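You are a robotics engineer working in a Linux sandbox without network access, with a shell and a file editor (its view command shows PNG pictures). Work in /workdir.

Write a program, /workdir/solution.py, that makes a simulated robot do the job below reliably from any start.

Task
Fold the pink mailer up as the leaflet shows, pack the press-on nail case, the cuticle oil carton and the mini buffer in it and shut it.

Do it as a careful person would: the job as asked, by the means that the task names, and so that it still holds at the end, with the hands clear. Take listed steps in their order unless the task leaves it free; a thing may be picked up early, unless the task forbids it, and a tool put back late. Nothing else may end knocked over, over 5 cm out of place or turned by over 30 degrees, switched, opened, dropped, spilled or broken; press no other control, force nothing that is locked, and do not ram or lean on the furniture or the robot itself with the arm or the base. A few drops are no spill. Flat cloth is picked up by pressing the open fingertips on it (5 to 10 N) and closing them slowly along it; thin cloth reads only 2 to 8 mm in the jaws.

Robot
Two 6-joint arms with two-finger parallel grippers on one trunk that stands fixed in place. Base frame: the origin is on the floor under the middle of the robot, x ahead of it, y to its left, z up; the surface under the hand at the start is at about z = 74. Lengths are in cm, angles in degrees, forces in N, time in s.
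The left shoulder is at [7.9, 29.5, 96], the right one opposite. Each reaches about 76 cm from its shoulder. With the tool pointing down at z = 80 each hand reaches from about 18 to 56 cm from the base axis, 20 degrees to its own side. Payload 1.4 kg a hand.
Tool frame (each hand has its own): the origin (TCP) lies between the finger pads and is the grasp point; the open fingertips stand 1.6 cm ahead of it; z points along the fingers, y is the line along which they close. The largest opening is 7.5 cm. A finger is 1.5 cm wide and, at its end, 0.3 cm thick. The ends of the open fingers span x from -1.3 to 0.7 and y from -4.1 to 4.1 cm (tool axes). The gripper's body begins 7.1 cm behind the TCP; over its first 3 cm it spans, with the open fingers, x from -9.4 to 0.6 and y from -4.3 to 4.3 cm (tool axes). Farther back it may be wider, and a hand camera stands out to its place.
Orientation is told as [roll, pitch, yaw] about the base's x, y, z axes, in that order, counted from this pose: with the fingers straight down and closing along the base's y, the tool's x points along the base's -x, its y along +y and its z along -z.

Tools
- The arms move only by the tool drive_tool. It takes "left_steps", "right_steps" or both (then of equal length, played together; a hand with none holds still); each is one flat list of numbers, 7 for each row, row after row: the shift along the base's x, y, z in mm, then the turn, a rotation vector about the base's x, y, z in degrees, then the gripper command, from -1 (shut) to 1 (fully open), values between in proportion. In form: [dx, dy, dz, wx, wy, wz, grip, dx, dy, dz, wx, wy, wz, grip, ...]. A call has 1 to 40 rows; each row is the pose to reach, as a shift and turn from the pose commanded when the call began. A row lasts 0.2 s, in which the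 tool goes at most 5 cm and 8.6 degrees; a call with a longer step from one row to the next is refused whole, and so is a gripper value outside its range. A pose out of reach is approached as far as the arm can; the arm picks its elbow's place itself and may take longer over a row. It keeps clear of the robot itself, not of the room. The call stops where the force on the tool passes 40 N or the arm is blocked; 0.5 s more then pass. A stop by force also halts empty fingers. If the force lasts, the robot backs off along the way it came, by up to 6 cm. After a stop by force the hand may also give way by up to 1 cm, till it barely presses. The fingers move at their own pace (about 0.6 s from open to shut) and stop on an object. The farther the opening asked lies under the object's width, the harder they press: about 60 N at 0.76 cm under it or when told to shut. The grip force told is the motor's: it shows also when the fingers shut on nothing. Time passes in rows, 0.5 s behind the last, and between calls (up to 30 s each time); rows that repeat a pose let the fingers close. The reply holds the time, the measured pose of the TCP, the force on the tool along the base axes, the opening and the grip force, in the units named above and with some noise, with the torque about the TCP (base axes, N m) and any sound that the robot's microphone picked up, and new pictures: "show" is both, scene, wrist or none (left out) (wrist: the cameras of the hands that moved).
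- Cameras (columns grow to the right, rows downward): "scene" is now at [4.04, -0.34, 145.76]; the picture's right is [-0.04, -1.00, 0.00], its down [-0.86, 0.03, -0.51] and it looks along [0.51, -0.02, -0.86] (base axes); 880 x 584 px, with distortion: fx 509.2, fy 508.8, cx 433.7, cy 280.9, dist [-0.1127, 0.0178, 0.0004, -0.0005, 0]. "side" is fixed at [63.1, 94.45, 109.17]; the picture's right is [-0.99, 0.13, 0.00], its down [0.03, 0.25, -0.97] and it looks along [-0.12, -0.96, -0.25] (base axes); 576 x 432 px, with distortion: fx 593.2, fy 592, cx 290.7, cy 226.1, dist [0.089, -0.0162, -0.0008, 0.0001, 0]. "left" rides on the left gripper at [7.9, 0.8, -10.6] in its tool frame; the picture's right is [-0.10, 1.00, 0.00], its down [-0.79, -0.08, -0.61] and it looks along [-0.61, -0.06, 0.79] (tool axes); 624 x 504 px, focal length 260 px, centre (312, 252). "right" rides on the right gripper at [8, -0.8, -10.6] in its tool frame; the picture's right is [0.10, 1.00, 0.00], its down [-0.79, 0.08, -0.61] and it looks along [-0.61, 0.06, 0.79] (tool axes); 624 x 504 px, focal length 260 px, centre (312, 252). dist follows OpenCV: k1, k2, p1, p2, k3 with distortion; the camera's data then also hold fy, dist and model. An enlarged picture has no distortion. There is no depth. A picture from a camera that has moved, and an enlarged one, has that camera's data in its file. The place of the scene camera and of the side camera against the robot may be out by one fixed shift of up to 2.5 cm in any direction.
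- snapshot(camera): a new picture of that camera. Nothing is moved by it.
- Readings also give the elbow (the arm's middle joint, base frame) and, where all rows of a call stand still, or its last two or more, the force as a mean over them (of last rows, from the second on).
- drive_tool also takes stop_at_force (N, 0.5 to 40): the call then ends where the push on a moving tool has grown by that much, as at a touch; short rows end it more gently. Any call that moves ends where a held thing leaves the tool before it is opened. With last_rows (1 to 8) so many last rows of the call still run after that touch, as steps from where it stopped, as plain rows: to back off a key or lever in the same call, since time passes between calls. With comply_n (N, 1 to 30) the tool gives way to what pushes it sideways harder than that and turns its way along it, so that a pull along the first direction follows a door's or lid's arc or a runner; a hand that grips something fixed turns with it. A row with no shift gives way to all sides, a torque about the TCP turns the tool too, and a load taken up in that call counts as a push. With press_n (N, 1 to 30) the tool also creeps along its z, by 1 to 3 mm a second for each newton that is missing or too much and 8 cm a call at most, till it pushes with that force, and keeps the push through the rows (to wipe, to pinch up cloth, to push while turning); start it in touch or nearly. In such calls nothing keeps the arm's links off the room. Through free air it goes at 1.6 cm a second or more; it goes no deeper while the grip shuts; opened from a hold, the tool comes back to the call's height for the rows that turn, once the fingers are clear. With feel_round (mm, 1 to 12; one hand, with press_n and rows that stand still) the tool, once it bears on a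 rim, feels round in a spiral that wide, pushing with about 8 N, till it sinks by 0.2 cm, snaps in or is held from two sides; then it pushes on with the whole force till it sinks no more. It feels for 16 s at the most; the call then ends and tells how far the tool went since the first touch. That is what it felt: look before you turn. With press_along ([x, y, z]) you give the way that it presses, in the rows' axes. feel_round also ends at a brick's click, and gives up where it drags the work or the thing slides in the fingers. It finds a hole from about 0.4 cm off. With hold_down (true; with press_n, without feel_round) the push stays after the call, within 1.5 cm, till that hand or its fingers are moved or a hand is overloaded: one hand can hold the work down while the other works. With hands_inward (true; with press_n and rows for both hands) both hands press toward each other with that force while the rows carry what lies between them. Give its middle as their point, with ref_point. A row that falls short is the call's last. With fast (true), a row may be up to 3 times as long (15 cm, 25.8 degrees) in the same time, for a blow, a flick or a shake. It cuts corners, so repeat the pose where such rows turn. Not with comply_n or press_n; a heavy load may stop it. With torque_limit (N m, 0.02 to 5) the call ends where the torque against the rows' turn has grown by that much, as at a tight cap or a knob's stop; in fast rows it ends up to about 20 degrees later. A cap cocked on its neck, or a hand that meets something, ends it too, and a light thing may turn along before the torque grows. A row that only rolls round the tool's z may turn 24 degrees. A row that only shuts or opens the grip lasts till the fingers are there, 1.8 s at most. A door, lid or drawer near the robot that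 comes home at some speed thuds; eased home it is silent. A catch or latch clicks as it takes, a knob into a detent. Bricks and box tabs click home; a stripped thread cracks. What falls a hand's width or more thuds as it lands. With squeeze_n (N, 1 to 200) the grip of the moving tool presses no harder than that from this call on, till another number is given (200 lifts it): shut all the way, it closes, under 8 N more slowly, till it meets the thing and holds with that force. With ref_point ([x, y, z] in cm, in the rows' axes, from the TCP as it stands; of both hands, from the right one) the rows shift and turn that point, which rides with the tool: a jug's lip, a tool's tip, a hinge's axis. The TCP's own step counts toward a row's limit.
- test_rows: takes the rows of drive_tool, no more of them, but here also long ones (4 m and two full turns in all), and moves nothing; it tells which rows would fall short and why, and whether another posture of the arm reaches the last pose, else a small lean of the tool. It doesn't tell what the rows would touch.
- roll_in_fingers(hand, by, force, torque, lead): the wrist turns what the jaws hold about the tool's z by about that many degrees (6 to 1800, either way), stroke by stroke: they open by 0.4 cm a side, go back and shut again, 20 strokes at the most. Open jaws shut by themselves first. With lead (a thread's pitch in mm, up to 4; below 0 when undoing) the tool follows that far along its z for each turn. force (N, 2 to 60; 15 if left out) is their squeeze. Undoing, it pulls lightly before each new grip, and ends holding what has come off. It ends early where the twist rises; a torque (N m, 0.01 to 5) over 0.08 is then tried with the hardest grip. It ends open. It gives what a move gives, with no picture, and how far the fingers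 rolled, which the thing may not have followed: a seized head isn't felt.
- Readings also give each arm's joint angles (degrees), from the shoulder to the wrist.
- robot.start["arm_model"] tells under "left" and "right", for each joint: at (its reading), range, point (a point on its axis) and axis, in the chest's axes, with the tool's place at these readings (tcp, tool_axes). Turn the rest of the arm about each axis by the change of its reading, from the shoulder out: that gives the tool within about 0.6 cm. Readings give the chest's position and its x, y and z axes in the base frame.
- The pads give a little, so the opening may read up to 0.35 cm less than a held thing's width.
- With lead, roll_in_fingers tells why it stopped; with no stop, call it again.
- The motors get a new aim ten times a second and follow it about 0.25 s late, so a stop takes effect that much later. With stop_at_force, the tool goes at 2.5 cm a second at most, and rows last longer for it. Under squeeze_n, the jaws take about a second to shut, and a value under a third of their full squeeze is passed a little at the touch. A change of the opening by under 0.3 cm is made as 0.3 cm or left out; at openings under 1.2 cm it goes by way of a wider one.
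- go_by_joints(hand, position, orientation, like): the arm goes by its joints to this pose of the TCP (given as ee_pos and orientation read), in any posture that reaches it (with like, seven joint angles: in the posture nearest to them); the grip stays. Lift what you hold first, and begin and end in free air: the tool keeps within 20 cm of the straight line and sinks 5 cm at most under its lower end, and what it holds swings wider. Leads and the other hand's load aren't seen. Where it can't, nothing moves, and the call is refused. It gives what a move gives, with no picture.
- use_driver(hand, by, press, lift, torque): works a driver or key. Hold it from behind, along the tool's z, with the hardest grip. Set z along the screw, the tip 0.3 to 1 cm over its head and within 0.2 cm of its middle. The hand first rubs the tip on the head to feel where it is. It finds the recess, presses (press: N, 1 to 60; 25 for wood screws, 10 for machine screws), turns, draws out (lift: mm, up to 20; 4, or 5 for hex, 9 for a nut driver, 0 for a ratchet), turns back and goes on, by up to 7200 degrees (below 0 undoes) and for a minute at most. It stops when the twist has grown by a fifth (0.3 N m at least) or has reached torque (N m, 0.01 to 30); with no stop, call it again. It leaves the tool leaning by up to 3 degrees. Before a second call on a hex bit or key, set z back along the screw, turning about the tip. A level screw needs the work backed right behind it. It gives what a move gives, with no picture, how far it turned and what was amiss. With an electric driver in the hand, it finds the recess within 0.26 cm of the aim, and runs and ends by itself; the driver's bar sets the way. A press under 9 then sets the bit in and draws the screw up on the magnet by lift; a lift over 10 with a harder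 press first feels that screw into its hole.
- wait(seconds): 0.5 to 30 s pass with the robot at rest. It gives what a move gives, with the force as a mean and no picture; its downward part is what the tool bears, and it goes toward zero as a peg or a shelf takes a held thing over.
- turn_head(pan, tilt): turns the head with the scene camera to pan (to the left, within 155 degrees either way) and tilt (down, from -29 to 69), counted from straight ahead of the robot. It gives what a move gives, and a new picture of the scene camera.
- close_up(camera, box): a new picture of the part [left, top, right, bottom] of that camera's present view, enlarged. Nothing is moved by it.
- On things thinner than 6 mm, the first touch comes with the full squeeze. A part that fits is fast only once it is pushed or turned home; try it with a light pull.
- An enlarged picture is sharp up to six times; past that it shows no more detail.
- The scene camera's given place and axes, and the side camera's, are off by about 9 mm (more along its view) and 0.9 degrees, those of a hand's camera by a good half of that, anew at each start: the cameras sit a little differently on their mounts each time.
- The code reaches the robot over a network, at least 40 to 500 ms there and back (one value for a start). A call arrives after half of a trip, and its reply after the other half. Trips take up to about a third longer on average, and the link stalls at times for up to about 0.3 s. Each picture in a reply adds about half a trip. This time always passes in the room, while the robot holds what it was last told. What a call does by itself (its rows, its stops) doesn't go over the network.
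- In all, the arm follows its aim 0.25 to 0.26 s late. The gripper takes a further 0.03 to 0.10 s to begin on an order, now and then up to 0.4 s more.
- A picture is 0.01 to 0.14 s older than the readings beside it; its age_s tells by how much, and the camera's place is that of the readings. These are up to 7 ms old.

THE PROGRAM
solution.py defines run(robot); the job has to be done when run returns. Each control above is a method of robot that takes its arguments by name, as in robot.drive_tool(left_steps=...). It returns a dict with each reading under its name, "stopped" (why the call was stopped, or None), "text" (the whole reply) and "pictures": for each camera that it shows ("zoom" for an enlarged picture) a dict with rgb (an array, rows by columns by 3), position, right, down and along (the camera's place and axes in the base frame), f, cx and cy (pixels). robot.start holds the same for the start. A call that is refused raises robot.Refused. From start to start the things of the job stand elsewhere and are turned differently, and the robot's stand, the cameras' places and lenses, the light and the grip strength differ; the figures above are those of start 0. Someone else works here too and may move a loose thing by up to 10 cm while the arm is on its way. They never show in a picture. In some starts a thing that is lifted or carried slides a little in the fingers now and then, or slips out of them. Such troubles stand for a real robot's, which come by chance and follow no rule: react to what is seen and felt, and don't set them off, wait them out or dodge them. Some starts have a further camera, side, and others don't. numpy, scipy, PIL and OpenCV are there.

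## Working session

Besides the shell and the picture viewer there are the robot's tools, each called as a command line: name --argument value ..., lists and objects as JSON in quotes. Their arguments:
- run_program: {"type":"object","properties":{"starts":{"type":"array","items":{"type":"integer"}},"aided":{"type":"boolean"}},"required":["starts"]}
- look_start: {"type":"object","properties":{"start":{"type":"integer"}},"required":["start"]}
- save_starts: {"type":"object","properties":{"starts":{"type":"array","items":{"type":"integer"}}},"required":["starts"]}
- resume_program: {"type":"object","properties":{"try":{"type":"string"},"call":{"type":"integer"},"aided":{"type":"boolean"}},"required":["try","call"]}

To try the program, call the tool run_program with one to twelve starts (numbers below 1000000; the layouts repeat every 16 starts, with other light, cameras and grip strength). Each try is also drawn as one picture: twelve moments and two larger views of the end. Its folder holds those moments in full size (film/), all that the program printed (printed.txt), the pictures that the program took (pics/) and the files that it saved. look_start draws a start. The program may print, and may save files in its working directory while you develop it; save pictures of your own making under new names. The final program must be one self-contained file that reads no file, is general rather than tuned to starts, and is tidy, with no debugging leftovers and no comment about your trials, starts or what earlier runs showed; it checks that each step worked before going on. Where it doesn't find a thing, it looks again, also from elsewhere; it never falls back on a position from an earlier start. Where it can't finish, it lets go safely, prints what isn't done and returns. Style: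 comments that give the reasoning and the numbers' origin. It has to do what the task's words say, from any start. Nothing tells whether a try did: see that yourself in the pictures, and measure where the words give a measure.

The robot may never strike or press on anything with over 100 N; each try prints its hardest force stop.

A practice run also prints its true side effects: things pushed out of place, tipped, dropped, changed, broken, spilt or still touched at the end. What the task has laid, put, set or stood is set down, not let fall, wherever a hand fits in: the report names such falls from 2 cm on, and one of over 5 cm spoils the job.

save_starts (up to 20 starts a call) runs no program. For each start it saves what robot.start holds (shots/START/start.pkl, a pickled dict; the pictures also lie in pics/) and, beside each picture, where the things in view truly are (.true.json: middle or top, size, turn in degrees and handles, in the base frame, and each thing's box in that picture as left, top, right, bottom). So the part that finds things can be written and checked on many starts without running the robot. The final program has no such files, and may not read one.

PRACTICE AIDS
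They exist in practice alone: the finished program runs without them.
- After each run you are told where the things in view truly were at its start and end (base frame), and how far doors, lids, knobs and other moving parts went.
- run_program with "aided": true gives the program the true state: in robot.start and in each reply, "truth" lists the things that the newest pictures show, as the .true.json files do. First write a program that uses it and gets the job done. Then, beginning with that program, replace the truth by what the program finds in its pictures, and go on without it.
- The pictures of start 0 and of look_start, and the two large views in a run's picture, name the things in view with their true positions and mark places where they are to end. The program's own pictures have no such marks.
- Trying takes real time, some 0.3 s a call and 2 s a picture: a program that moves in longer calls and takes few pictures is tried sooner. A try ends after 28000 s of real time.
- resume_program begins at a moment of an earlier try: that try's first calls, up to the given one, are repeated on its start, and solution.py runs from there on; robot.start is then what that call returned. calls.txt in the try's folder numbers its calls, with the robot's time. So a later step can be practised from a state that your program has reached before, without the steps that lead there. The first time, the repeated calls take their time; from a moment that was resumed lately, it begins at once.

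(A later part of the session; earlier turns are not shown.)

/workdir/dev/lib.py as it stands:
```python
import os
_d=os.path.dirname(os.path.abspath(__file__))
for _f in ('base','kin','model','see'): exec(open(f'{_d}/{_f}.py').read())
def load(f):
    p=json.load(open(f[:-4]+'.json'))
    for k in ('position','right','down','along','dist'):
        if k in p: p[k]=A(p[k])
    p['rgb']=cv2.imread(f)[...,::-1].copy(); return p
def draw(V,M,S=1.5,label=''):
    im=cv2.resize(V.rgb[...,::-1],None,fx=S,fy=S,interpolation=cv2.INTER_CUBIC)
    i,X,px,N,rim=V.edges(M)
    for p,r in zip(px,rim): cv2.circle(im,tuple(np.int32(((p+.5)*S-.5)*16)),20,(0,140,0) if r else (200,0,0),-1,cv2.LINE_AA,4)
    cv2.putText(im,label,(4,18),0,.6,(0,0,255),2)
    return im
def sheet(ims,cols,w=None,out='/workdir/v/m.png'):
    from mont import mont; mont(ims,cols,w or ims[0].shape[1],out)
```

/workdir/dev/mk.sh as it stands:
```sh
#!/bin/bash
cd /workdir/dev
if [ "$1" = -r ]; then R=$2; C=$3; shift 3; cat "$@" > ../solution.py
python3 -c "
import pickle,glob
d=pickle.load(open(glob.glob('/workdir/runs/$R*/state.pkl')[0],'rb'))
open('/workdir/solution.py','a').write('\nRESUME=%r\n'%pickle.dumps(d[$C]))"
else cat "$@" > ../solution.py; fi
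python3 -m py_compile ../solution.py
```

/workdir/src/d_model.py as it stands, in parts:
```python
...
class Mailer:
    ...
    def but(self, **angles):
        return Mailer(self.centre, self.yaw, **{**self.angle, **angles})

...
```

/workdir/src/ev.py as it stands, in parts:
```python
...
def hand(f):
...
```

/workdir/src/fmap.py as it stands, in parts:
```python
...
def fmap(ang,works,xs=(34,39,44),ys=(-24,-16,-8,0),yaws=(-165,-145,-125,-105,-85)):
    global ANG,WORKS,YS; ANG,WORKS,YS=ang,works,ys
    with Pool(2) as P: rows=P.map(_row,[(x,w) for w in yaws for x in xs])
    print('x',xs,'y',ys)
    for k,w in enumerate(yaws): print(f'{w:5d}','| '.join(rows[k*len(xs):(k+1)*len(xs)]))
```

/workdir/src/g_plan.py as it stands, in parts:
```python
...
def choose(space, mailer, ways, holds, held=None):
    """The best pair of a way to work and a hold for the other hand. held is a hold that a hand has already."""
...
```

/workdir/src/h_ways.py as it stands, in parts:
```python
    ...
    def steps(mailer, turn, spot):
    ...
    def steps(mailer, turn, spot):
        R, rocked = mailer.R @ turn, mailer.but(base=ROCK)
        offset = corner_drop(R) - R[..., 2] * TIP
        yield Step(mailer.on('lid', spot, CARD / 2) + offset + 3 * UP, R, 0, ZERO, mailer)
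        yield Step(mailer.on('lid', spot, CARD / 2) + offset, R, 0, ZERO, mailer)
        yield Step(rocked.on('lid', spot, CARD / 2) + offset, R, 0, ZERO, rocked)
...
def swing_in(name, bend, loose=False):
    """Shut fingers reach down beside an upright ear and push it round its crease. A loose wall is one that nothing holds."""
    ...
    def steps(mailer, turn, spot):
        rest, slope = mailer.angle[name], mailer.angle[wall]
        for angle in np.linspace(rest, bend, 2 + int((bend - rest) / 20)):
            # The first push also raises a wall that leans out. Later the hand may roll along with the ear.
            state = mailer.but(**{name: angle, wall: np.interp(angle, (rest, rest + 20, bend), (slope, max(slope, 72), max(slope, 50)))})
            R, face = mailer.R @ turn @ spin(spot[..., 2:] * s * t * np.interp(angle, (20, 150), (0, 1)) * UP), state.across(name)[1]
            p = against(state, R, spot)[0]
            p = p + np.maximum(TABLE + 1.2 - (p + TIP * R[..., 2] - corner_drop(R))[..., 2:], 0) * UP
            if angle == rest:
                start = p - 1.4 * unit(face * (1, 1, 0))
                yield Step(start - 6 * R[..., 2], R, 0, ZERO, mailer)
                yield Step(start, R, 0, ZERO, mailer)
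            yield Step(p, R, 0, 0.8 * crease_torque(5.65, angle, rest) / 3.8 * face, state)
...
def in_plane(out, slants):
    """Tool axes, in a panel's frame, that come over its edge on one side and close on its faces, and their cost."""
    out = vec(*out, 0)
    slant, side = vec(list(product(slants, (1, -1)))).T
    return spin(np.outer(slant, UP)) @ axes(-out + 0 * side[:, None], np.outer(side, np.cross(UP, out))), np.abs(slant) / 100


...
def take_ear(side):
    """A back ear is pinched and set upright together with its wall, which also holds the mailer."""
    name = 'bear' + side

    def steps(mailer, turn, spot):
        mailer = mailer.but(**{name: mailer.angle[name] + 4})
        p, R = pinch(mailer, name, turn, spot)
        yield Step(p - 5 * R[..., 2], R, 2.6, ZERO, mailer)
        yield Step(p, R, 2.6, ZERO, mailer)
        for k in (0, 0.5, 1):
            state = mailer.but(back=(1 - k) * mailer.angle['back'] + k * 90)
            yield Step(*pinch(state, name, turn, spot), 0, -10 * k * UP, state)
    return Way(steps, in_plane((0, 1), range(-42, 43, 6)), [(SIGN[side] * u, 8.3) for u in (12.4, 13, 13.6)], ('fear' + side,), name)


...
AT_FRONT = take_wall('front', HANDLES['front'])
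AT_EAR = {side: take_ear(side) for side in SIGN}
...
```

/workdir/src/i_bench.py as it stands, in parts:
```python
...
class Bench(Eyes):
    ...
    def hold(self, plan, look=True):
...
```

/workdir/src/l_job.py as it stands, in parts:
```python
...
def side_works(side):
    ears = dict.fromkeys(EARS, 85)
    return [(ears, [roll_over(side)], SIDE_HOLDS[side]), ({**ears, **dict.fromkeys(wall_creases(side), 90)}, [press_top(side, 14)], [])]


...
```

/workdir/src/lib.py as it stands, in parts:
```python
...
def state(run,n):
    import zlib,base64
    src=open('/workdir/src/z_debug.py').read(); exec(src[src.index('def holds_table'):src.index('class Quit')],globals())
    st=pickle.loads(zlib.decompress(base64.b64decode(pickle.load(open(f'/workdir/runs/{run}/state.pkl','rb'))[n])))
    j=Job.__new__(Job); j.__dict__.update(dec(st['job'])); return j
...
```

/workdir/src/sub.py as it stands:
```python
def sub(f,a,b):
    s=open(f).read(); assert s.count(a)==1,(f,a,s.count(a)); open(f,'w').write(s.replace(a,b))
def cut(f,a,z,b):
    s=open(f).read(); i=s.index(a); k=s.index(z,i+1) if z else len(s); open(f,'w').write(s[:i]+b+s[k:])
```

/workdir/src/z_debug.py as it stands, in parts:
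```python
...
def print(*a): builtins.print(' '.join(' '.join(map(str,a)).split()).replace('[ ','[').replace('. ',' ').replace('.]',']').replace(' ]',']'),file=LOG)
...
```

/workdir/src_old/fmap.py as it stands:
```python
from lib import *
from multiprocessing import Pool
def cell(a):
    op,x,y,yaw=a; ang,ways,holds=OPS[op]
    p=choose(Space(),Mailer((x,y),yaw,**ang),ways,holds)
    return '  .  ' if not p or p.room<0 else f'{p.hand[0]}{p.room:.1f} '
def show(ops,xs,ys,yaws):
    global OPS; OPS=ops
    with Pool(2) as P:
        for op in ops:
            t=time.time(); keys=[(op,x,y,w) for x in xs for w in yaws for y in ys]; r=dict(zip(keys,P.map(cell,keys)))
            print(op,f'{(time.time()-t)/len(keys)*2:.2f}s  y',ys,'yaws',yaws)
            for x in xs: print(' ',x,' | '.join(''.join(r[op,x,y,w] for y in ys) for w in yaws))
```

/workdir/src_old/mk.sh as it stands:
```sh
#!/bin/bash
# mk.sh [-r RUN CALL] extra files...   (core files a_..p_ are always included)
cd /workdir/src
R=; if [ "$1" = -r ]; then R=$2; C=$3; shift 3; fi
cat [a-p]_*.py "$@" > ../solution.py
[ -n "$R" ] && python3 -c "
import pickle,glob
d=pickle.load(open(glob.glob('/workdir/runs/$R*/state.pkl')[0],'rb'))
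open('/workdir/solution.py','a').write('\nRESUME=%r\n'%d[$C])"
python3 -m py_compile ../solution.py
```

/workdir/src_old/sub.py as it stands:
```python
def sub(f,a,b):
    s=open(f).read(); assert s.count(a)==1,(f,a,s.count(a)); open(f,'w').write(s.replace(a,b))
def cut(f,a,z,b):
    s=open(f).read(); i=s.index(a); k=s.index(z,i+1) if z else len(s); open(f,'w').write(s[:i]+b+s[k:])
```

```bash
cd /workdir/src; cat e_see.py | sed -n 95,230p; for s in 2 3 5 9 13 0 7 10; do echo "### $s"; grep -E "^(==|Trying|While|CRASH| >>)" ../runs/111_start$s/log.txt | cut -c1-130; done
```

```text
        scale, (px, N, cut) = self.scale(edges.X), (a[:, None] for a in (edges.px, edges.N, edges.cut))
        step = max(0.6, 0.06 * scale)
        n, k = int(reach * scale / step) + 1, round(max(0.27 * scale, 3) / step)
        offsets = np.arange(-n - k, n + k + 1)[:, None] * step

        def profile(image, by=0.0, slides=(-.7, 0, .7), border=cv2.BORDER_REPLICATE):
            lines = [px + N * (offsets + by) + N[..., ::-1] * (-s * k * step, s * k * step) for s in slides]
            return np.mean([cv2.remap(image, np.float32(m), None, cv2.INTER_LINEAR, borderMode=border, borderValue=1) for m in lines], 0)

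        def change(values, by):
            return values[:, k - by:len(offsets) - k - by] - values[:, k + by:len(offsets) - k + by]

        def likeness(strength):
            return strength.clip(0) ** 2 / (1 + strength ** 2)
        pink, light, red = profile(self.pink), profile(self.light), profile(self.red, cut[..., None] * scale / 2)
        # The outline is where the pink ends; an edge in front of other card is a step or a dark line in the lightness.
        furrow = (light[:, :-2 * k] + light[:, 2 * k:]) / 2 - light[:, k:-k]
        line = np.maximum(np.abs(change(light, 1)) / .16, furrow / .08) * (np.abs(change(pink, k)) < .25)
        border = np.where(edges.rim[:, None], likeness(change(pink, k // 2) / .09), 0.6 * likeness(line))
        # A cut face is white and black, and so less red than card or wood on either side.
        band, trust = likeness((np.minimum(red[:, :-2 * k], red[:, 2 * k:]) - red[:, k:-k]) / np.where(edges.rim[:, None], .03, .05)), np.clip(cut * scale - 1, 0, 1)
        both = border + trust * np.where(edges.rim[:, None], .3, .8) * (band - border)
        return np.where(profile(self.blind, 0, (0,), cv2.BORDER_CONSTANT)[:, k:-k] < .01, both, np.nan), step


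def best_offsets(J, likeness, share, prior, wide, rng):
    """The changes z (in units of their spread) that bring the edges, which move by J z, onto what looks like them."""
    n, rows, z = likeness.shape[1] // 2, np.arange(len(J)), np.zeros(J.shape[1])
    cover = np.eye(len(z))
    for blur in (6, 5, 4, 3, 2.5, 2) if wide else ():
        soft = cv2.GaussianBlur(cv2.dilate(np.float32(likeness), np.ones((1, int(blur) * 2 - 1))), (31, 1), blur / 1.5)
        soft, Z = np.pad(soft, ((0, 0), (1, 1)), constant_values=.1), rng.multivariate_normal(z, cover, 1500)
        score = soft[rows, np.clip(np.rint(Z @ J.T) + n + 1, 0, 2 * n + 2).astype(int)] @ share - 1.5 * dot(Z + prior, Z + prior)
        best = Z[np.argsort(-score)[:60]]
        z, cover = best.mean(0), np.cov(best.T) * 1.3 + 1e-4 * np.eye(len(z))
    offsets = np.arange(-n, n + 1)
    for width in np.geomspace(min(6, n / 2.5), 1.5, 8):
        near = np.exp(-.5 * ((offsets - (J @ z)[:, None]) / width) ** 2)
        pull = near * likeness ** 2
        aim = pull @ offsets / (pull.sum(1) + 1e-9)
        weight = share * pull.sum(1) / (pull.sum(1) + 0.05 * near.sum(1) + 1e-9) / (4 * max(width, 2) ** 2)
        H = J.T @ (J * weight[:, None]) + np.eye(len(z))
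        z = np.linalg.solve(H, J.T @ (weight * aim) - prior)
    return z


def fit(view, mailer, turn=0, shift=0, place=0, yaw=0, reach=2.5, **creases):
    """Fit the camera, the base and the creases to a picture; the arguments tell how unsure each is.

    Gives the mailer, and the share of its outline that was found.
    """
    spread = vec([turn] * 3 + [shift] * 3 + [place] * 2 + [yaw] + list(creases.values())) + 1e-3
    total, rng = 0 * spread, np.random.default_rng(0)
    for search in (reach, 1.0, 0.4):
        i, X, px, N, rim, _, share = edges = view.edges(mailer)
        if len(i) < 12:
            return mailer, 0.0
        cam, (likeness, step) = view.camera, view.evidence(edges, search)
        G = np.stack([dot(project(cam, X + e * .05) - px, N) / .05 for e in np.eye(3)], 1) / step

        def about(point):
            return np.radians(np.cross(X - point, G))
        J = [-about(view.pivot + view.shift), -G, G[:, :2], about(mailer.centre)[:, 2:]]
        for name in creases:
            point, out, up = mailer.crease(name)
            J.append((about(point) @ np.cross(out, up) * MOVES_WITH[name][i])[:, None])
        J = np.hstack(J) * spread
        z = best_offsets(J, np.nan_to_num(likeness, nan=.1), share, total / spread, search > 1.5, rng)
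        d = z * spread
        total += d
        view.turn, view.shift = spin(d[:3]) @ view.turn, view.shift + d[3:6]
        mailer = mailer.moved(mailer.centre[:2] + d[6:8], mailer.yaw + d[8])
        mailer = mailer.but(**{name: mailer.angle[name] + a for name, a in zip(creases, d[9:])})
    n = likeness.shape[1] // 2
    found = likeness[np.arange(len(i)), np.clip(np.rint(J @ z) + n, 0, 2 * n).astype(int)][rim]
    return mailer, share[rim] @ (found > .4) / max(share[rim] @ np.isfinite(found), 10)


def agreement(view, mailer, within=0.15):
    """Each edge sample that the picture bears out, within so many cm, counts for the model; each other one against it."""
    edges = view.edges(mailer)
    if not len(edges.i):
        return 0.0
    return np.nansum(edges.share * (view.evidence(edges, within)[0].max(1) - np.where(edges.rim | (edges.cut > 0.15), .4, .2)))


def scan(views, mailer, **creases):
    """Try one or two creases at all angles that they may have, for a bend that failed leaves them far from the expected ones."""
    def angles(name):
        low, high = {'lid': (-90, 92), 'win': (-15, 125), 'tuc': (-15, 125), 'fea': (-45, 115), 'bea': (-45, 115)}.get(name[:3], (0, 96))
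        return np.unique(np.clip(mailer.angle[name] + np.arange(-4 * creases[name], 4 * creases[name] + 1, 4 * len(creases)), low, high))

    def merit(state):
        return (sum(agreement(view, state, 0.15 * len(creases) ** 2) for view in views)
                - sum(abs(state.angle[name] - mailer.angle[name]) / spread for name, spread in creases.items()))
    # The two creases of a side wall's narrow top bend alike.
    return max((mailer.but(**{twin: a for name, a in zip(creases, choice) for twin in (name, name.replace('inner', 'top'))})
                for choice in product(*map(angles, creases))), key=merit)


def doubts(mailer, spread, **creases):
    """How unsure the creases are: some by name, and all others that are bent, for these shift when the mailer is handled."""
    return {**{name: spread for name, angle in mailer.angle.items() if angle and not name.startswith('top')}, **creases}


def refine(views, mailer, **creases):
    """Scan the creases: first those in doubt that hang on each other together, then each by itself."""
    for pair in (('back', 'lid'), ('lid', 'tuck'), ('outerL', 'innerL'), ('outerR', 'innerR')):
        if all(name in creases for name in pair):
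            mailer = scan(views, mailer, **{name: creases[name] for name in pair})
            mailer = fit(views[-1], mailer, reach=1, **dict.fromkeys(pair, 5))[0]
    for name, spread in doubts(mailer, 6, **creases).items():
        if name in creases or name not in ('back', 'lid'):
            mailer = scan(views, mailer, **{name: spread})
    return mailer


def mount_error(picture, p, R, opening):
    """The shift of a hand's camera (tool axes) that puts the open fingertips where it shows them; None if unclear."""
    tips, found = p + vec([(0.6, s * (opening / 2 + .15), TIP) for s in (-1, 1)]) @ R.T, []
    red = cv2.GaussianBlur(picture['rgb'][..., 0].astype(np.float32), (0, 0), 0.7)
    for x, y in np.int32(project(picture, tips)):
        window = red[y - 30:y + 45, x - 30:x + 30]
        ground, finger = np.median(window[:8]), np.percentile(window, 5)
        dark = cv2.morphologyEx(np.uint8(window < .55 * finger + .45 * ground), cv2.MORPH_OPEN, np.ones((3, 3)))
        n, labels = cv2.connectedComponents(dark)
        rows, columns = np.nonzero(labels == 1 + np.argmax(np.bincount(labels[-1], minlength=n + 1)[1:]))
        if ground < 1.7 * finger + 10 or len(rows) < 100 or rows.min() < 3 or (rows <= rows.min() + 3).sum() > 45:
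            return None
        found.append((x - 30 + columns[rows <= rows.min() + 2].mean(), y - 30.5 + rows.min()))
    best = least_squares(lambda d: (project({**picture, 'position': picture['position'] + R @ d}, tips) - found).ravel(), np.zeros(3))
    return best.x if np.abs(best.fun).max() < 2.5 and norm(best.x) < 2 else None


### 2
== 0 find the mailer (0s, t=0)
== 3 bend the wings (16s, t=10)
== 61 bend the wings (260s, t=127)
== 111 raise the back wall (445s, t=234)
== 146 raise the front wall (585s, t=319)
== 182 turn the ears in (681s, t=390)
== 228 turn the ears in (874s, t=513)
== 244 turn the ears in (947s, t=540)
== 270 turn the ears in (1059s, t=601)
== 286 roll the side walls in (1146s, t=627)
Trying to roll the side walls in: the left hand stopped: stopped in row 2 (left hand): the force on the tool passed its limit at 5
== 345 roll the side walls in (1397s, t=744)
== 357 roll the side walls in (1438s, t=775)
== 424 roll the side walls in (1768s, t=907)
== 449 pack the press-on nail case (1902s, t=969)
Trying to pack the press-on nail case: the hands have no room.
== 469 pack the press-on nail case (2010s, t=1019)
Trying to pack the press-on nail case: the hands have no room.
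== 477 pack the press-on nail case (2035s, t=1019)
Trying to pack the press-on nail case: the hands have no room.
== 485 pack the press-on nail case (2061s, t=1019)
Trying to pack the press-on nail case: the hands have no room.
== 493 pack the press-on nail case (2087s, t=1019)
### 3
== 0 find the mailer (0s, t=0)
== 3 bend the wings (15s, t=9)
== 55 bend the wings (305s, t=134)
== 106 raise the back wall (487s, t=238)
Trying to raise the back wall: the left hand fell short: the arm would meet the other arm.
== 165 raise the front wall (836s, t=393)
== 211 raise the front wall (1046s, t=508)
Trying to raise the front wall: the left hand stopped: stopped in row 4 (left hand): the held thing left the tool; the commanded p
== 264 raise the front wall (1213s, t=624)
== 293 turn the ears in (1399s, t=703)
== 326 turn the ears in (1614s, t=810)
== 344 turn the ears in (1807s, t=865)
== 360 turn the ears in (1895s, t=890)
== 374 turn the ears in (1984s, t=916)
== 400 turn the ears in (2128s, t=978)
== 438 turn the ears in (2371s, t=1080)
Trying to turn the ears in: the hands have no room.
== 455 turn the ears in (2500s, t=1132)
Trying to turn the ears in: the hands have no room.
== 457 turn the ears in (2530s, t=1132)
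Trying to turn the ears in: the hands have no room.
== 459 turn the ears in (2558s, t=1132)
### 5
== 0 find the mailer (0s, t=0)
== 3 bend the wings (12s, t=8)
== 68 bend the wings (398s, t=213)
== 86 bend the wings (481s, t=248)
== 136 raise the back wall (663s, t=355)
== 227 raise the front wall (1291s, t=685)
== 273 turn the ears in (1542s, t=812)
== 308 turn the ears in (1766s, t=912)
== 324 turn the ears in (1884s, t=940)
== 337 turn the ears in (1967s, t=963)
== 354 turn the ears in (2091s, t=990)
== 370 turn the ears in (2203s, t=1017)
### 9
== 0 find the mailer (0s, t=0)
== 3 bend the wings (15s, t=10)
Trying to bend the wings: the hands have no room.
== 45 bend the wings (225s, t=117)
== 80 bend the wings (352s, t=194)
== 133 raise the back wall (553s, t=300)
== 177 raise the front wall (818s, t=428)
== 217 turn the ears in (922s, t=495)
== 252 turn the ears in (1148s, t=600)
== 270 turn the ears in (1234s, t=628)
== 286 turn the ears in (1300s, t=650)
== 313 turn the ears in (1418s, t=711)
== 329 roll the side walls in (1489s, t=736)
== 377 roll the side walls in (1688s, t=829)
== 421 roll the side walls in (1897s, t=915)
Trying to roll the side walls in: the left hand does not see the mailer where it was.
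== 458 roll the side walls in (2096s, t=1012)
== 495 roll the side walls in (2286s, t=1084)
### 13
== 0 find the mailer (0s, t=0)
== 3 bend the wings (14s, t=8)
== 39 bend the wings (218s, t=93)
== 88 raise the back wall (394s, t=192)
Trying to raise the back wall: the right hand stopped: stopped in row 9 (right hand): the force on the tool passed its limit at 40
== 141 raise the back wall (697s, t=334)
== 172 raise the front wall (825s, t=409)
== 202 raise the front wall (900s, t=462)
== 243 turn the ears in (1007s, t=533)
== 279 turn the ears in (1179s, t=616)
== 316 turn the ears in (1405s, t=710)
== 341 turn the ears in (1511s, t=767)
== 357 turn the ears in (1580s, t=791)
== 372 roll the side walls in (1640s, t=813)
Trying to roll the side walls in: the left hand does not see the mailer where it was.
== 413 roll the side walls in (1802s, t=914)
Trying to roll the side walls in: the left hand does not see the mailer where it was.
== 424 roll the side walls in (1848s, t=946)
Trying to roll the side walls in: the left hand does not see the mailer where it was.
== 435 roll the side walls in (1900s, t=980)
Trying to roll the side walls in: the left hand does not see the mailer where it was.
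== 446 roll the side walls in (1950s, t=1014)
### 0
== 0 find the mailer (0s, t=0)
== 3 bend the wings (15s, t=10)
== 39 bend the wings (240s, t=101)
== 90 raise the back wall (427s, t=204)
== 134 raise the front wall (765s, t=338)
== 163 raise the front wall (851s, t=395)
== 201 turn the ears in (963s, t=467)
== 237 turn the ears in (1145s, t=562)
== 254 turn the ears in (1265s, t=595)
== 270 turn the ears in (1349s, t=622)
== 295 turn the ears in (1477s, t=681)
== 332 turn the ears in (1676s, t=770)
Trying to turn the ears in: the hands have no room.
== 348 turn the ears in (1808s, t=822)
Trying to turn the ears in: the hands have no room.
== 350 turn the ears in (1855s, t=822)
Trying to turn the ears in: the hands have no room.
== 352 turn the ears in (1886s, t=822)
### 7
== 0 find the mailer (0s, t=0)
== 3 bend the wings (11s, t=8)
== 59 bend the wings (269s, t=136)
== 118 raise the back wall (485s, t=252)
== 162 raise the front wall (761s, t=382)
== 189 raise the front wall (830s, t=433)
== 224 raise the front wall (937s, t=506)
== 256 turn the ears in (1110s, t=589)
== 304 turn the ears in (1467s, t=750)
== 321 turn the ears in (1641s, t=800)
== 337 turn the ears in (1723s, t=824)
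== 364 turn the ears in (1873s, t=884)
== 379 turn the ears in (2042s, t=926)
== 397 turn the ears in (2213s, t=970)
Trying to turn the ears in: the hands have no room.
== 414 turn the ears in (2364s, t=1020)
Trying to turn the ears in: the hands have no room.
== 416 turn the ears in (2391s, t=1020)
### 10
== 0 find the mailer (0s, t=0)
== 3 bend the wings (12s, t=8)
== 49 bend the wings (270s, t=131)
== 99 raise the back wall (454s, t=244)
== 181 raise the front wall (1130s, t=569)
== 262 turn the ears in (1711s, t=860)
== 298 turn the ears in (2018s, t=975)
== 336 turn the ears in (2240s, t=1066)
== 351 turn the ears in (2348s, t=1090)
== 377 turn the ears in (2503s, t=1152)
== 393 roll the side walls in (2609s, t=1178)
Trying to roll the side walls in: the left hand fell short: the arm would meet the robot's body.
== 462 roll the side walls in (2927s, t=1327)
== 474 roll the side walls in (2965s, t=1360)
== 486 roll the side walls in (3008s, t=1393)
== 585 pack the press-on nail case (3498s, t=1628)
Trying to pack the press-on nail case: the hands have no room.
== 593 pack the press-on nail case (3527s, t=1628)
Trying to pack the press-on nail case: the hands have no room.
== 601 pack the press-on nail case (3554s, t=1628)
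Trying to pack the press-on nail case: the hands have no room.
== 609 pack the press-on nail case (3581s, t=1628)
Trying to pack the press-on nail case: the hands have no room.
== 617 pack the press-on nail case (3609s, t=1628)
```

```bash
cd /workdir/src; cat lg mk.sh; W=190 ./lg 111_start3 106 455
```

```text
#!/bin/bash
# lg RUN [from [to]] : log without routine looks
awk -v a=${2:-0} -v b=${3:-99999} '{n=($1=="=="||$1==">>")?$2:$1; if(n+0>0)m=n+0} m>=a&&m<=b' /workdir/runs/$1/log.txt | grep -vE "^[0-9]+ (feel|look . by[01]\.. [^~{]*$)" | sed -E 's/ hand out of reach.*row [0-9]+://; s/ by([0-9.]+) \[[^]]*\]\[[^]]*\]/ \1/; s/ d\[[^]]*\]-?[0-2]( |$)/ /; s/(PLAN [a-z_]+ [-0-9.]+ .) .*(\| .).*/\1\2/; s/\(([0-9]+)s, t=[0-9]+\)/\1s/' | cut -c1-${W:-150}
#!/bin/bash
# mk.sh            final program;   mk.sh [-r RUN CALL] -d 'python settings' [extra files]   debug build
cd /workdir/src
R=; if [ "$1" = -r ]; then R=$2; C=$3; shift 3; fi
cat [a-p]_*.py > ../solution.py
if [ "$1" = -d ]; then cat z_debug.py >> ../solution.py; echo "$2" >> ../solution.py; shift 2; [ -n "$1" ] && cat "$@" >> ../solution.py; fi
[ -n "$R" ] && python3 -c "
import pickle,glob
d=pickle.load(open(glob.glob('/workdir/runs/$R/state.pkl')[0],'rb'))
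open('/workdir/solution.py','a').write('\nRESUME=%r\n'%d[$C])"
python3 -m py_compile ../solution.py
106 measure l 0.2 wingL~98/94 {wingL=94}
== 106 raise the back wall 487s
110 look r 0.9 wingR~102/102 
114 grip wingR 0.19
120 stock {x=36.7 y=-20.6 yaw=-122}
120 PLAN z_fold 1.3 r| l
127 look r 1.1 wingR~106/103 
129 grip wingR 0.23
130-142 follow back 140/122 lid -116/-98 wingR 80/82 [-1.9 16.3 -9.2] {back=122 lid=-98 wingR=82 yaw=-126 TILT 2}
>> 143 the left forearm leant on something, up to 9 N
>> 144 the left forearm leant on something, up to 10 N
>> 145 the left forearm leant on something, up to 12 N
>> 146 the left forearm leant on something, up to 8 N
>> 147 left the arm would meet the other arm; short by 0.7 cm and 1.0 degrees) / the left
>> 148 the left forearm leant on something, up to 7 N
Trying to raise the back wall: the left hand fell short: the arm would meet the other arm.
>> 159 right the arm would meet the other arm; short by 0.4 cm and 0.0 degrees) / the left
165 stock back~55/57 lid~-58/-59 wingR~104/102 {back=57 lid=-59 wingR=102 y=-19.6 yaw=-122}
== 165 raise the front wall 836s
167 look r 0.5 wingR~103/102 
171 grip wingR 0.19
177 stock {back=54 x=37.6 y=-20.8}
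177 PLAN sweep_over 1.4 l| r
179 look r 0.4 back~54/54 lid~-58/-58 
196-206 follow front 150/0 [-1.2 -14.7 1.3] {back=44 lid=-49 x=36.7 yaw=-127}
211 measure l 0.9 front~0/0 back~52/44 lid~-60/-49 fearR~-15/0 fearL~0/0 d[1.1 0.1]3
== 211 raise the front wall 1046s
211 PLAN sweep_over 1.6 l| r
216 look r 1.3 back~49/44 lid~-55/-49 fearR~-15/0 d[1.1 0.1]3
219 look l 0.3 fearR~-15/0 d[1.1 0.1]3
235-246 follow front 110/62 [-4 -21.7 3] {front=62 back=56 outerR=2 fearL=-8 outerL=2 y=-19.9 yaw=-135 TILT 9}
>> 247 stopped in row 4 (left hand): the held thing left the tool; the commanded pose is now the measured one
Trying to raise the front wall: the left hand stopped: stopped in row 4 (left hand): the held thing left the tool; the commanded pose is now the measured one.
264 stock front~31/31 fearR~0/-1 fearL~0/-1 {front=31 back=54 fearL=-1 x=39.1 yaw=-127}
== 264 raise the front wall 1213s
264 PLAN sweep_over 1.6 l| r
272 look l 1.0 front~32/31 
276-288 follow front 150/149 [-0.5 -23.2 18.1] {front=149 fearR=-33 fearL=-32}
293 measure l 0.3 front~83/80 fearR~-15/-14 fearL~-11/-13 {front=80 fearR=-14 fearL=-13}
== 293 turn the ears in 1399s
297 look r 0.7 front~83/80 
301 grip front 0.19
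307 stock {front=84 back=51 lid=-52 outerR=0 x=37.0 y=-10.8 yaw=-82}
307 PLAN swing_in 2.5 r| l
309 look l 0.5 front~84/84 
311 grip front 0.23
313 look r 1.0 front~96/91 fearR~-12/-14 {front=91 TILT 1}
314-322 follow fearR 152/163 [1.6 5.7 -3.7] {fearR=163 x=37.8}
326 measure r 0.9 fearR~88/86 {fearR=86}
== 326 turn the ears in 1614s
326 PLAN swing_in 0.4 r| l
328 look r 1.3 back~51/51 bearR~0/-1 
329-340 follow bearR 152/2 [15.4 -4.5 5.4] {back=74 lid=-42 wingR=122 x=37.1 y=-9.6 yaw=-75}
344 measure r 1.9 back~51/58 bearR~19/1 fearL~-25/-13 {back=58 lid=-57 wingR=102 y=-11.3 yaw=-82 TILT 2}
== 344 turn the ears in 1807s
344 PLAN swing_in 2.5 r| l
346 look r 0.9 back~53/58 bearR~10/1 fearL~-25/-13 {TILT 2}
347-356 follow bearR 152/137 [1.3 -8 2.2] {back=44 lid=-54 bearR=137 TILT 2}
360 measure r 1.5 bearR~64/64 {back=51 bearR=64 TILT 1}
== 360 turn the ears in 1895s
360 PLAN swing_in 2.5 r| l
362 look r 0.1 back~51/51 bearR~64/64 {TILT 1}
363-370 follow bearR 152/148 [0.2 -7.8 1.8] {back=48 bearR=148 TILT 1}
374 measure r 0.3 bearR~80/81 wingL~86/93 {bearR=81 TILT 1}
== 374 turn the ears in 1984s
374 PLAN swing_in 2.5 l| r
380 look r 0.8 front~85/85 {front=85}
384 grip front 0.19
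386 look l 0.8 front~93/90 fearL~-12/-13 {front=90}
387-396 follow fearL 152/149 [-5.1 -2.5 2] {fearL=149}
400 measure l 0.6 fearL~79/78 {fearL=78}
== 400 turn the ears in 2128s
406 look l 0.8 front~87/85 {front=85}
410 grip front 0.19
416 stock {x=34.4 yaw=-70}
416 PLAN swing_in 0.6 l| r
418 look r 1.6 front~89/85 
422 grip front 0.23
424 look l 1.2 back~50/49 bearL~0/-0 {outerL=0 x=33.6}
425-434 follow bearL 152/-2 [-6.4 -4.8 2.2] {front=89 back=33 lid=-45 x=32.7}
438 measure l 0.4 back~42/33 lid~-54/-45 bearL~0/-2 
== 438 turn the ears in 2371s
Trying to turn the ears in: the hands have no room.
455 stock bearL~-12/-2 {front=85}
== 455 turn the ears in 2500s
Trying to turn the ears in: the hands have no room.
```

```bash
cd /workdir/src; cat fmap.py; cat > t.py <<'E'
from lib import *
for run,n,ear in (('111_start5',308,'bearR'),('111_start3',326,'bearR'),('111_start0',237,'bearR'),('111_start7',304,'bearR'),('111_start3',400,'bearL'),('111_start0',295,'bearL'),('111_start2',270,'bearL'),('111_start9',313,'bearL')):
    j=state(run,n); M=j.mailer; o='L' if ear[-1]=='R' else 'R'
    out=[]
    for bend in (160,174):
        w=swing_in(ear,bend); f=w.steps
        w.steps=lambda m,t,s,f=f:f(m.but(back=86),t,s)
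        p=choose(j.space,M,[w],[AT_EAR[o]])
        out.append(p and (round(p.room,1),p.hand[0],round(p.hold.room,1),(M.R.T@p.steps(M)[-1].R)[:,2].round(1),(M.R.T@p.hold.steps(M)[1].R)[:,2].round(1)))
    print(run,ear,M.centre[:2],round(M.yaw),round(M.angle['back']),round(M.angle['lid']),*out)
E
time python3 t.py
```

```text
from lib import *
from multiprocessing import Pool
class NoTable:
    def gap(s,X): return 0*X[...,0]+9
def free():
    S=Space(); S.table=NoTable(); return S
def _row(a):
    x,yaw=a; o=''
    for y in YS:
        M=Mailer((x,y),yaw,**ANG); ps=[choose(free(),M.but(**an),w,h) for an,w,h in WORKS]
        r=min(p.room if p else -1 for p in ps); o+='  . ' if r<0 else f'{ps[0].hand[0]}{min(99,int(r*10)):02d} '
    return o
def fmap(ang,works,xs=(34,39,44),ys=(-24,-16,-8,0),yaws=(-165,-145,-125,-105,-85)):
    global ANG,WORKS,YS; ANG,WORKS,YS=ang,works,ys
    with Pool(2) as P: rows=P.map(_row,[(x,w) for w in yaws for x in xs])
    print('x',xs,'y',ys)
    for k,w in enumerate(yaws): print(f'{w:5d}','| '.join(rows[k*len(xs):(k+1)*len(xs)]))
111_start5 bearR [ 37.5  -11.37] -82 62 -70 (np.float64(2.5), 'r', np.float64(2.5), array([-0. ,  0.2, -1. ]), array([ 0.7, -0.3, -0.7])) (np.float64(2.2), 'r', np.float64(2.5), array([-0. ,  0.5, -0.9]), array([ 0.7, -0.3, -0.7]))
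111_start3 bearR [ 38.12 -10.2 ] -81 50 -54 (np.float64(2.1), 'r', np.float64(2.5), array([-0.3,  0.3, -0.9]), array([ 0.7, -0.4, -0.6])) (np.float64(1.8), 'r', np.float64(2.5), array([ 0. ,  0.5, -0.9]), array([ 0.7, -0.4, -0.6]))
111_start0 bearR [40.5  -7.83] -93 52 -58 None None
111_start7 bearR [ 37.35 -19.81] -82 49 -62 (np.float64(0.4), 'r', np.float64(0.4), array([-0. ,  0.2, -1. ]), array([ 0.7, -0.4, -0.6])) (np.float64(0.4), 'r', np.float64(0.4), array([ 0. ,  0.5, -0.9]), array([ 0.7, -0.4, -0.6]))
111_start3 bearL [ 37.23 -10.95] -82 46 -55 (np.float64(0.6), 'l', np.float64(1.9), array([ 0.3,  0.3, -0.9]), array([-0.1, -0. , -1. ])) (np.float64(0.5), 'l', np.float64(1.9), array([ 0.3,  0.3, -0.9]), array([-0.1, -0. , -1. ]))
111_start0 bearL [39.66 -8.11] -94 51 -58 (np.float64(1.8), 'l', np.float64(2.2), array([ 0.3,  0.3, -0.9]), array([-0.1, -0.1, -1. ])) (np.float64(1.5), 'l', np.float64(2.2), array([ 0.5,  0.5, -0.7]), array([-0.1, -0.1, -1. ]))
111_start2 bearL [ 39.76 -14.59] -93 54 -68 (np.float64(1.2), 'l', np.float64(2.5), array([ 0.3,  0.3, -0.9]), array([-0. , -0.1, -1. ])) (np.float64(1.4), 'l', np.float64(2.5), array([ 0.5,  0.5, -0.7]), array([-0. , -0.1, -1. ]))
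111_start9 bearL [ 40.39 -18.23] -75 53 -63 (np.float64(1.3), 'l', np.float64(2.2), array([ 0.5,  0.5, -0.7]), array([-0.1, -0. , -1. ])) (np.float64(0.9), 'l', np.float64(2.2), array([ 0. ,  0.7, -0.7]), array([-0.1, -0. , -1. ]))
real	0m6.671s
user	0m6.667s
sys	0m0.145s
```

```bash
cd /workdir/src; cat > t.py <<'E'
from sub import *
sub('h_ways.py',"""        rest, slope = mailer.angle[name], mailer.angle[wall]
        for angle in np.linspace(rest, bend""","""        mailer = mailer if loose or mailer.angle[wall] > 70 else mailer.but(**{wall: 86})
        rest, slope = mailer.angle[name], mailer.angle[wall]
        for angle in np.linspace(rest, bend""")
sub('h_ways.py',"in_plane((0, 1), range(-42, 43, 6))","in_plane((0, 1), range(-72, 73, 6))")
E
python3 t.py; cat > t2.py <<'E'
from fmap import *
A=dict(back=52,lid=-58,front=84,wingL=95,wingR=100,fearR=95,fearL=-12)
kw=dict(xs=(33,37,41,45),ys=(-20,-14,-8,-2),yaws=(-110,-100,-90,-80,-70,-60))
fmap(A,[({},[swing_in('bearR',172)],[AT_EAR['L']])],**kw)
fmap(A,[({'bearR':95,'fearL':95},[swing_in('bearL',172)],[AT_EAR['R']])],**kw)
fmap(A,[({},[swing_in('fearL',172)],[AT_FRONT]),({'fearR':-12},[swing_in('fearR',172)],[AT_FRONT])],**kw)
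fmap(A,side_works('L'),**kw)
E
time python3 t2.py
```

```text
x (33, 37, 41, 45) y (-20, -14, -8, -2)
 -110   .   .   .   . |   .   .   .   . |   .   .   .   . |   .   .   .   . 
 -100   .   .   .   . |   .   .   .   . |   .   .   .   . |   .   .   .   . 
  -90 r20 r20 r13 r13 | r13 r13 r13   . |   .   .   .   . |   .   .   .   . 
  -80 r20 r20 r20 r13 | r20 r20 r20 r13 | r20 r20 r20 r13 | r13 r13 r13   . 
  -70 r20 r20 r20 r20 | r20 r20 r20 r20 | r20 r20 r20 r20 | r20 r20 r20 r20 
  -60 r07 r05 r03 r01 | r20 r20 r20 r20 | r20 r20 r20 r20 | r20 r20 r20 r20 
x (33, 37, 41, 45) y (-20, -14, -8, -2)
 -110   .   .   .   . | l00 l03 l07 l08 | l14 l14 l14 l14 | l03 l14 l14 l14 
 -100   .   .   .   . | l02 l05 l08 l08 | l14 l14 l14 l14 | l14 l14 l14 l14 
  -90   .   .   .   . | l08 l08 l11 l14 | l14 l14 l14 l14 | l14 l14 l14 l10 
  -80   .   .   .   . | l05 l05 l14 l14 | l05 l09 l14 l14 | l04 l14 l14 l07 
  -70 l00 l01 l03 l06 | l03 l05 l05 l08 | l05 l05 l05 l11 | l05 l05 l05 l07 
  -60   . l03 l03 l03 | l03 l03 l03 l03 | l03 l03 l05 l05 | l03 l03 l05   . 
x (33, 37, 41, 45) y (-20, -14, -8, -2)
 -110   .   .   .   . | l09 l14 l14 l14 | l17 l22 l17 l19 | l09 l17 l22 l22 
 -100 l14 l14 l14 l14 | l22 l22 l14 l16 | l22 l18 l23 l09 | l16 l19 l09 l17 
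  -90 l15 l17 l17 l17 | l19 l19 l09 l19 | l09 l09 l17 l17 | l09 l19 l19 l17 
  -80   .   . l11 l14 | l17 l09 l09 l09 | l09 l17 l19 l22 | l17 l19 l19 l09 
  -70   .   .   .   . | l03 l10 l09 l09 | l11 l17 l19 l19 | l09 l18 l19 l19 
  -60   .   .   .   . |   .   .   . l03 | l02 l02 l04 l17 | l06 l06 l14 l09 
x (33, 37, 41, 45) y (-20, -14, -8, -2)
 -110   .   .   .   . |   .   .   . l00 | l17 l17 l17 l17 | l17 l17 l17 l17 
 -100   .   .   .   . | l00 l00 l02 l02 | l17 l17 l17 l17 | l17 l17 l17 l17 
  -90   .   .   .   . | l07 l08 l10 l10 | l17 l17 l17 l17 | l17 l17 l17 l17 
  -80   .   .   .   . | l12 l12 l12 l12 | l17 l17 l17 l17 | l17 l17 l17 l10 
  -70   .   .   .   . |   .   .   .   . | l05 l05 l05 l05 | l03 l17 l12 l10 
  -60   .   .   .   . |   .   .   .   . |   .   .   .   . |   . l05 l05 l03 
real	1m40.450s
user	3m6.573s
sys	0m5.163s
```

```bash
cd /workdir/src; W=170 ./lg 111_start13 88 243; echo; W=170 ./lg 111_start0 90 201; echo;  W=170 ./lg 111_start7 118 256
```

```text
88 measure l 0.5 wingL~86/85 {wingL=85}
== 88 raise the back wall 394s
92 look r 0.9 wingR~88/89 
96 grip wingR 0.22
102 stock {x=38.0 yaw=-165}
102 PLAN z_fold 2.0 r| l
109 look r 0.3 wingR~89/89 
113 grip wingR 0.22
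>> 125 stopped in row 9 (right hand): the force on the tool passed its limit at 40 N (the readings are from after the stop); the commanded pose is now the me
Trying to raise the back wall: the right hand stopped: stopped in row 9 (right hand): the force on the tool passed its limit at 40 N (the readings are from after the stop
>> 136 left the arm is stretched; short by 1.7 cm and 1.0 degrees)
>> 137 left the arm is stretched; short by 1.1 cm and 0.0 degrees)
141 stock back~19/18 lid~0/-1 wingR~82/81 {back=18 wingR=81}
== 141 raise the back wall 697s
141 PLAN z_fold 2.5 r| l
149 look r 0.4 wingR~82/81 
153 grip wingR 0.22
154-163 follow back 140/138 lid -116/-113 wingR 80/80 [5.6 5 12.1] {back=138 lid=-113 bearR=-5 bearL=-5}
172 stock back~62/60 lid~-57/-55 {back=60 lid=-55 bearR=-1 bearL=-1}
== 172 raise the front wall 825s
172 PLAN sweep_over 1.3 l| r
174 look r 0.4 back~64/60 lid~-58/-55 
192-197 follow front 25/14 [-1.6 -4.3 -9.4] {front=14 back=56 y=-10.7 TILT 3}
202 measure l 0.4 front~0/1 fearR~0/0 fearL~0/0 {front=1}
== 202 raise the front wall 900s
202 PLAN sweep_over 0.6 l| r
207 look r 0.3 back~60/55 lid~-60/-56 
226-238 follow front 150/134 [1 -11.6 5] {front=134 back=52 lid=-53 y=-11.7 yaw=-161}
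243 measure l 0.6 front~79/68 back~58/52 lid~-60/-53 fearR~0/-0 wingR~90/81 fearL~-15/-0 d[0.3 0.7]-6 {front=68}
== 243 turn the ears in 1007s

90 measure l 0.8 wingL~88/86 {wingL=86}
== 90 raise the back wall 427s
94 look r 0.7 wingR~88/88 
98 grip wingR 0.2
104 stock {x=38.6 y=-5.3 yaw=-134}
104 PLAN z_fold 2.0 r| l
111 look r 0.7 wingR~93/88 
114 grip wingR 0.21
115-125 follow back 140/135 lid -116/-111 wingR 80/77 [-2.5 6.1 4] {back=135 lid=-111 wingR=77}
134 stock back~62/60 lid~-58/-56 {back=60 lid=-56 wingR=88}
== 134 raise the front wall 765s
134 PLAN sweep_over 1.9 l| r
136 look r 0.6 back~60/60 lid~-58/-56 
153-158 follow front 25/17 [0.5 -7.8 -8.2] {front=17 back=56}
163 measure l 0.2 front~0/5 fearR~0/0 fearL~0/0 {front=5}
== 163 raise the front wall 851s
163 PLAN sweep_over 1.9 l| r
167 look r 0.2 back~56/56 lid~-58/-57 
184-196 follow front 150/138 [1.7 -8.9 9.1] {front=138 lid=-53 fearR=-6 fearL=-6 yaw=-141}
201 measure l 0.7 front~72/75 fearR~0/-1 fearL~-14/-1 {front=75 fearR=-1 fearL=-1}
== 201 turn the ears in 963s

118 measure l 0.7 wingL~105/103 {wingL=103}
== 118 raise the back wall 485s
123 look r 0.7 wingR~90/90 
125 grip wingR 0.22
131 stock {x=37.9 y=-17.1 yaw=-165}
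131 PLAN z_fold 2.5 r| l
138 look r 0.3 wingR~91/90 
142 grip wingR 0.22
143-153 follow back 140/138 lid -116/-114 wingR 80/83 [4 3.7 10.7] {back=138 lid=-114 bearR=-7 wingR=83}
162 stock back~62/61 lid~-59/-57 {back=61 lid=-57 bearR=-1 wingR=90}
== 162 raise the front wall 761s
162 PLAN sweep_over 1.0 l| r
164 look r 0.3 back~63/61 lid~-58/-57 
179-184 follow front 25/13 [2.6 -11.9 -3] {front=13 back=56}
189 measure l 0.5 front~0/1 fearR~0/0 fearL~-7/0 {front=1}
== 189 raise the front wall 830s
189 PLAN sweep_over 0.8 l| r
194 look r 0.3 back~59/56 lid~-59/-57 
212-219 follow front 45/40 [4.1 -14.6 0.8] {front=40 lid=-54}
224 measure l 0.1 front~27/25 fearR~0/0 fearL~0/0 {front=25}
== 224 raise the front wall 937s
224 PLAN sweep_over 0.4 l| r
234 look l 0.9 front~25/25 
238-251 follow front 150/152 [-0.1 -14.6 16.7] {front=152 fearR=-47 fearL=-47}
256 measure l 0.6 front~81/80 fearR~-15/-32 fearL~-28/-32 {front=80 fearR=-32 fearL=-32}
== 256 turn the ears in 1110s
```

```bash
cd /workdir/src; for s in 2 3 5 9 13 0 7 10; do grep -hE "PLAN (z_fold|sweep_over [0-9.]+ . \[-?4 )|follow (back|front)" ../runs/111_start$s/log.txt | sed "s/^/$s: /" | cut -c1-200; done
```

```text
2: 111 PLAN z_fold 2.0 r [9.9 15] z[-0.2 0.2 -1] x[0 -1 -0.2] | l [0 -2] z[0.4 0.4 -0.8] x[-0.9 0.1 -0.4]
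2: 126-137 follow back 140/137 lid -116/-112 wingR 80/77 [-1.1 4.1 7.8] {back=137 lid=-112 bearR=-4 wingR=77 bearL=-4}
2: 146 PLAN sweep_over 1.2 l [-4 -12.2] z[0.3 0.2 -0.9] x[1 -0.1 0.2] | r [3 2.5] z[-0.4 0 -0.9] x[0.8 -0.5 -0.3]
2: 163-177 follow front 150/148 [-3.6 -18.4 19.2] {front=148 back=60 fearR=-32 fearL=-32}
3: 120 PLAN z_fold 1.3 r [9.9 15] z[-0.2 0.4 -0.9] x[0 -0.9 -0.4] | l [0 -2] z[0.3 0.3 -0.9] x[-0.9 0.5 -0.1]
3: 130-142 follow back 140/122 lid -116/-98 wingR 80/82 [-1.9 16.3 -9.2] {back=122 lid=-98 wingR=82 yaw=-126 TILT 2}
3: 177 PLAN sweep_over 1.4 l [-4 -12.2] z[0.3 0.1 -1] x[1 -0 0.3] | r [3 2.5] z[-0.5 0 -0.8] x[0.7 -0.5 -0.5]
3: 196-206 follow front 150/0 [-1.2 -14.7 1.3] {back=44 lid=-49 x=36.7 yaw=-127}
3: 211 PLAN sweep_over 1.6 l [-4 -12.2] z[0.3 0.2 -0.9] x[1 -0.1 0.2] | r [3 2.5] z[-0.5 -0 -0.8] x[0.7 -0.5 -0.5]
3: 235-246 follow front 110/62 [-4 -21.7 3] {front=62 back=56 outerR=2 fearL=-8 outerL=2 y=-19.9 yaw=-135 TILT 9}
3: 264 PLAN sweep_over 1.6 l [-4 -12.2] z[0.3 0.2 -0.9] x[1 -0.1 0.3] | r [3 2.5] z[-0.4 0 -0.9] x[0.5 -0.9 -0.2]
3: 276-288 follow front 150/149 [-0.5 -23.2 18.1] {front=149 fearR=-33 fearL=-32}
5: 186 PLAN z_fold 1.2 r [9.9 15] z[-0.2 -0.1 -1] x[-0.1 1 -0.1] | l [0 -2] z[0.4 0.4 -0.8] x[0.4 0.8 0.5]
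5: 200-217 follow back 140/141 lid -116/-116 wingR 80/80 [-1 13.5 4.1] {back=141 lid=-116 bearR=-13 wingR=80 bearL=-13}
5: 239 PLAN sweep_over 0.9 l [4 -12.2] z[-0.3 0.2 -0.9] x[-1 -0.1 0.2] | r [-3 2.5] z[0.1 -0.1 -1] x[0.9 0.5 0]
5: 256-268 follow front 150/145 [3.9 -13.8 12] {front=145 lid=-65 fearR=-22 fearL=-22}
9: 147 PLAN z_fold 1.9 r [9.9 15] z[-0.2 0.4 -0.9] x[0 -0.9 -0.4] | l [0 -2] z[-0 0.4 -0.9] x[0.5 -0.8 -0.3]
9: 158-168 follow back 140/139 lid -116/-116 wingR 80/81 [-3.3 4.6 9.8] {back=139 lid=-116 bearR=-9 wingR=81}
9: 177 PLAN sweep_over 0.9 l [-4 -12.2] z[0.3 0.2 -0.9] x[1 -0.1 0.2] | r [3 2.5] z[-0.5 -0 -0.8] x[0.7 -0.5 -0.5]
9: 196-212 follow front 150/144 [-0.9 -13.3 13.4] {front=144 back=58 lid=-60 fearR=-21 fearL=-21 yaw=-139}
13: 102 PLAN z_fold 2.0 r [9.9 15] z[-0.2 0.2 -1] x[0 -1 -0.2] | l [0 -2] z[0 0.4 -0.9] x[0.5 -0.8 -0.3]
13: 141 PLAN z_fold 2.5 r [9.9 15] z[-0.2 -0.1 -1] x[-0.1 1 -0.1] | l [0 -2] z[0 0.5 -0.8] x[0.9 -0.4 -0.3]
13: 154-163 follow back 140/138 lid -116/-113 wingR 80/80 [5.6 5 12.1] {back=138 lid=-113 bearR=-5 bearL=-5}
13: 172 PLAN sweep_over 1.3 l [4 -12.2] z[-0.3 0.2 -0.9] x[-1 -0.1 0.2] | r [-3 2.5] z[-0 -0.2 -1] x[0.9 0.5 -0.1]
13: 192-197 follow front 25/14 [-1.6 -4.3 -9.4] {front=14 back=56 y=-10.7 TILT 3}
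13: 202 PLAN sweep_over 0.6 l [4 -12.2] z[-0.3 0.2 -0.9] x[-1 -0.1 0.2] | r [-3 2.5] z[-0 -0.2 -1] x[0.9 0.5 -0.1]
13: 226-238 follow front 150/134 [1 -11.6 5] {front=134 back=52 lid=-53 y=-11.7 yaw=-161}
0: 104 PLAN z_fold 2.0 r [9.9 15] z[-0.2 0.4 -0.9] x[0 -0.9 -0.4] | l [0 -2] z[0.4 0.4 -0.8] x[0.9 -0.1 0.4]
0: 115-125 follow back 140/135 lid -116/-111 wingR 80/77 [-2.5 6.1 4] {back=135 lid=-111 wingR=77}
0: 134 PLAN sweep_over 1.9 l [-4 -12.2] z[0.3 0.2 -0.9] x[1 -0.1 0.2] | r [3 2.5] z[-0.4 -0 -0.9] x[0.8 -0.5 -0.3]
0: 153-158 follow front 25/17 [0.5 -7.8 -8.2] {front=17 back=56}
0: 163 PLAN sweep_over 1.9 l [-4 -12.2] z[0.3 0.2 -0.9] x[1 -0.1 0.2] | r [3 2.5] z[-0.4 0 -0.9] x[0.8 -0.5 -0.3]
0: 184-196 follow front 150/138 [1.7 -8.9 9.1] {front=138 lid=-53 fearR=-6 fearL=-6 yaw=-141}
7: 131 PLAN z_fold 2.5 r [9.9 15] z[-0.2 0.4 -0.9] x[0 -0.9 -0.4] | l [0 -2] z[-0 0.5 -0.8] x[0.5 -0.7 -0.5]
7: 143-153 follow back 140/138 lid -116/-114 wingR 80/83 [4 3.7 10.7] {back=138 lid=-114 bearR=-7 wingR=83}
7: 162 PLAN sweep_over 1.0 l [4 -12.2] z[-0.3 0.2 -0.9] x[-1 -0.1 0.2] | r [-3 2.5] z[-0 -0.2 -1] x[0.9 0.5 -0.1]
7: 179-184 follow front 25/13 [2.6 -11.9 -3] {front=13 back=56}
7: 189 PLAN sweep_over 0.8 l [4 -12.2] z[-0.3 0.2 -0.9] x[-1 -0.1 0.2] | r [-3 2.5] z[-0 -0.2 -1] x[0.9 0.5 -0.1]
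7: 212-219 follow front 45/40 [4.1 -14.6 0.8] {front=40 lid=-54}
7: 224 PLAN sweep_over 0.4 l [-4 -12.2] z[-0.3 0.2 -0.9] x[1 0.1 -0.3] | r [3 2.5] z[-0.3 -0.3 -0.9] x[0.9 -0.5 -0.1]
7: 238-251 follow front 150/152 [-0.1 -14.6 16.7] {front=152 fearR=-47 fearL=-47}
10: 148 PLAN z_fold 1.2 r [9.9 15] z[-0.2 0.2 -1] x[0 -1 -0.2] | l [0 -2] z[0 0.5 -0.8] x[0.5 -0.7 -0.5]
10: 160-172 follow back 140/140 lid -116/-115 wingR 80/79 [4.8 6.2 7] {back=140 lid=-115 bearR=-10 wingR=79}
10: 226 PLAN sweep_over 0.3 l [-4 -12.2] z[0 0.3 -1] x[1 0 0] | r [3 2.5] z[-0.4 0 -0.9] x[0.5 -0.9 -0.2]
10: 243-257 follow front 150/142 [4.4 -12 11] {front=142 lid=-60 fearR=-16 fearL=-16}
```

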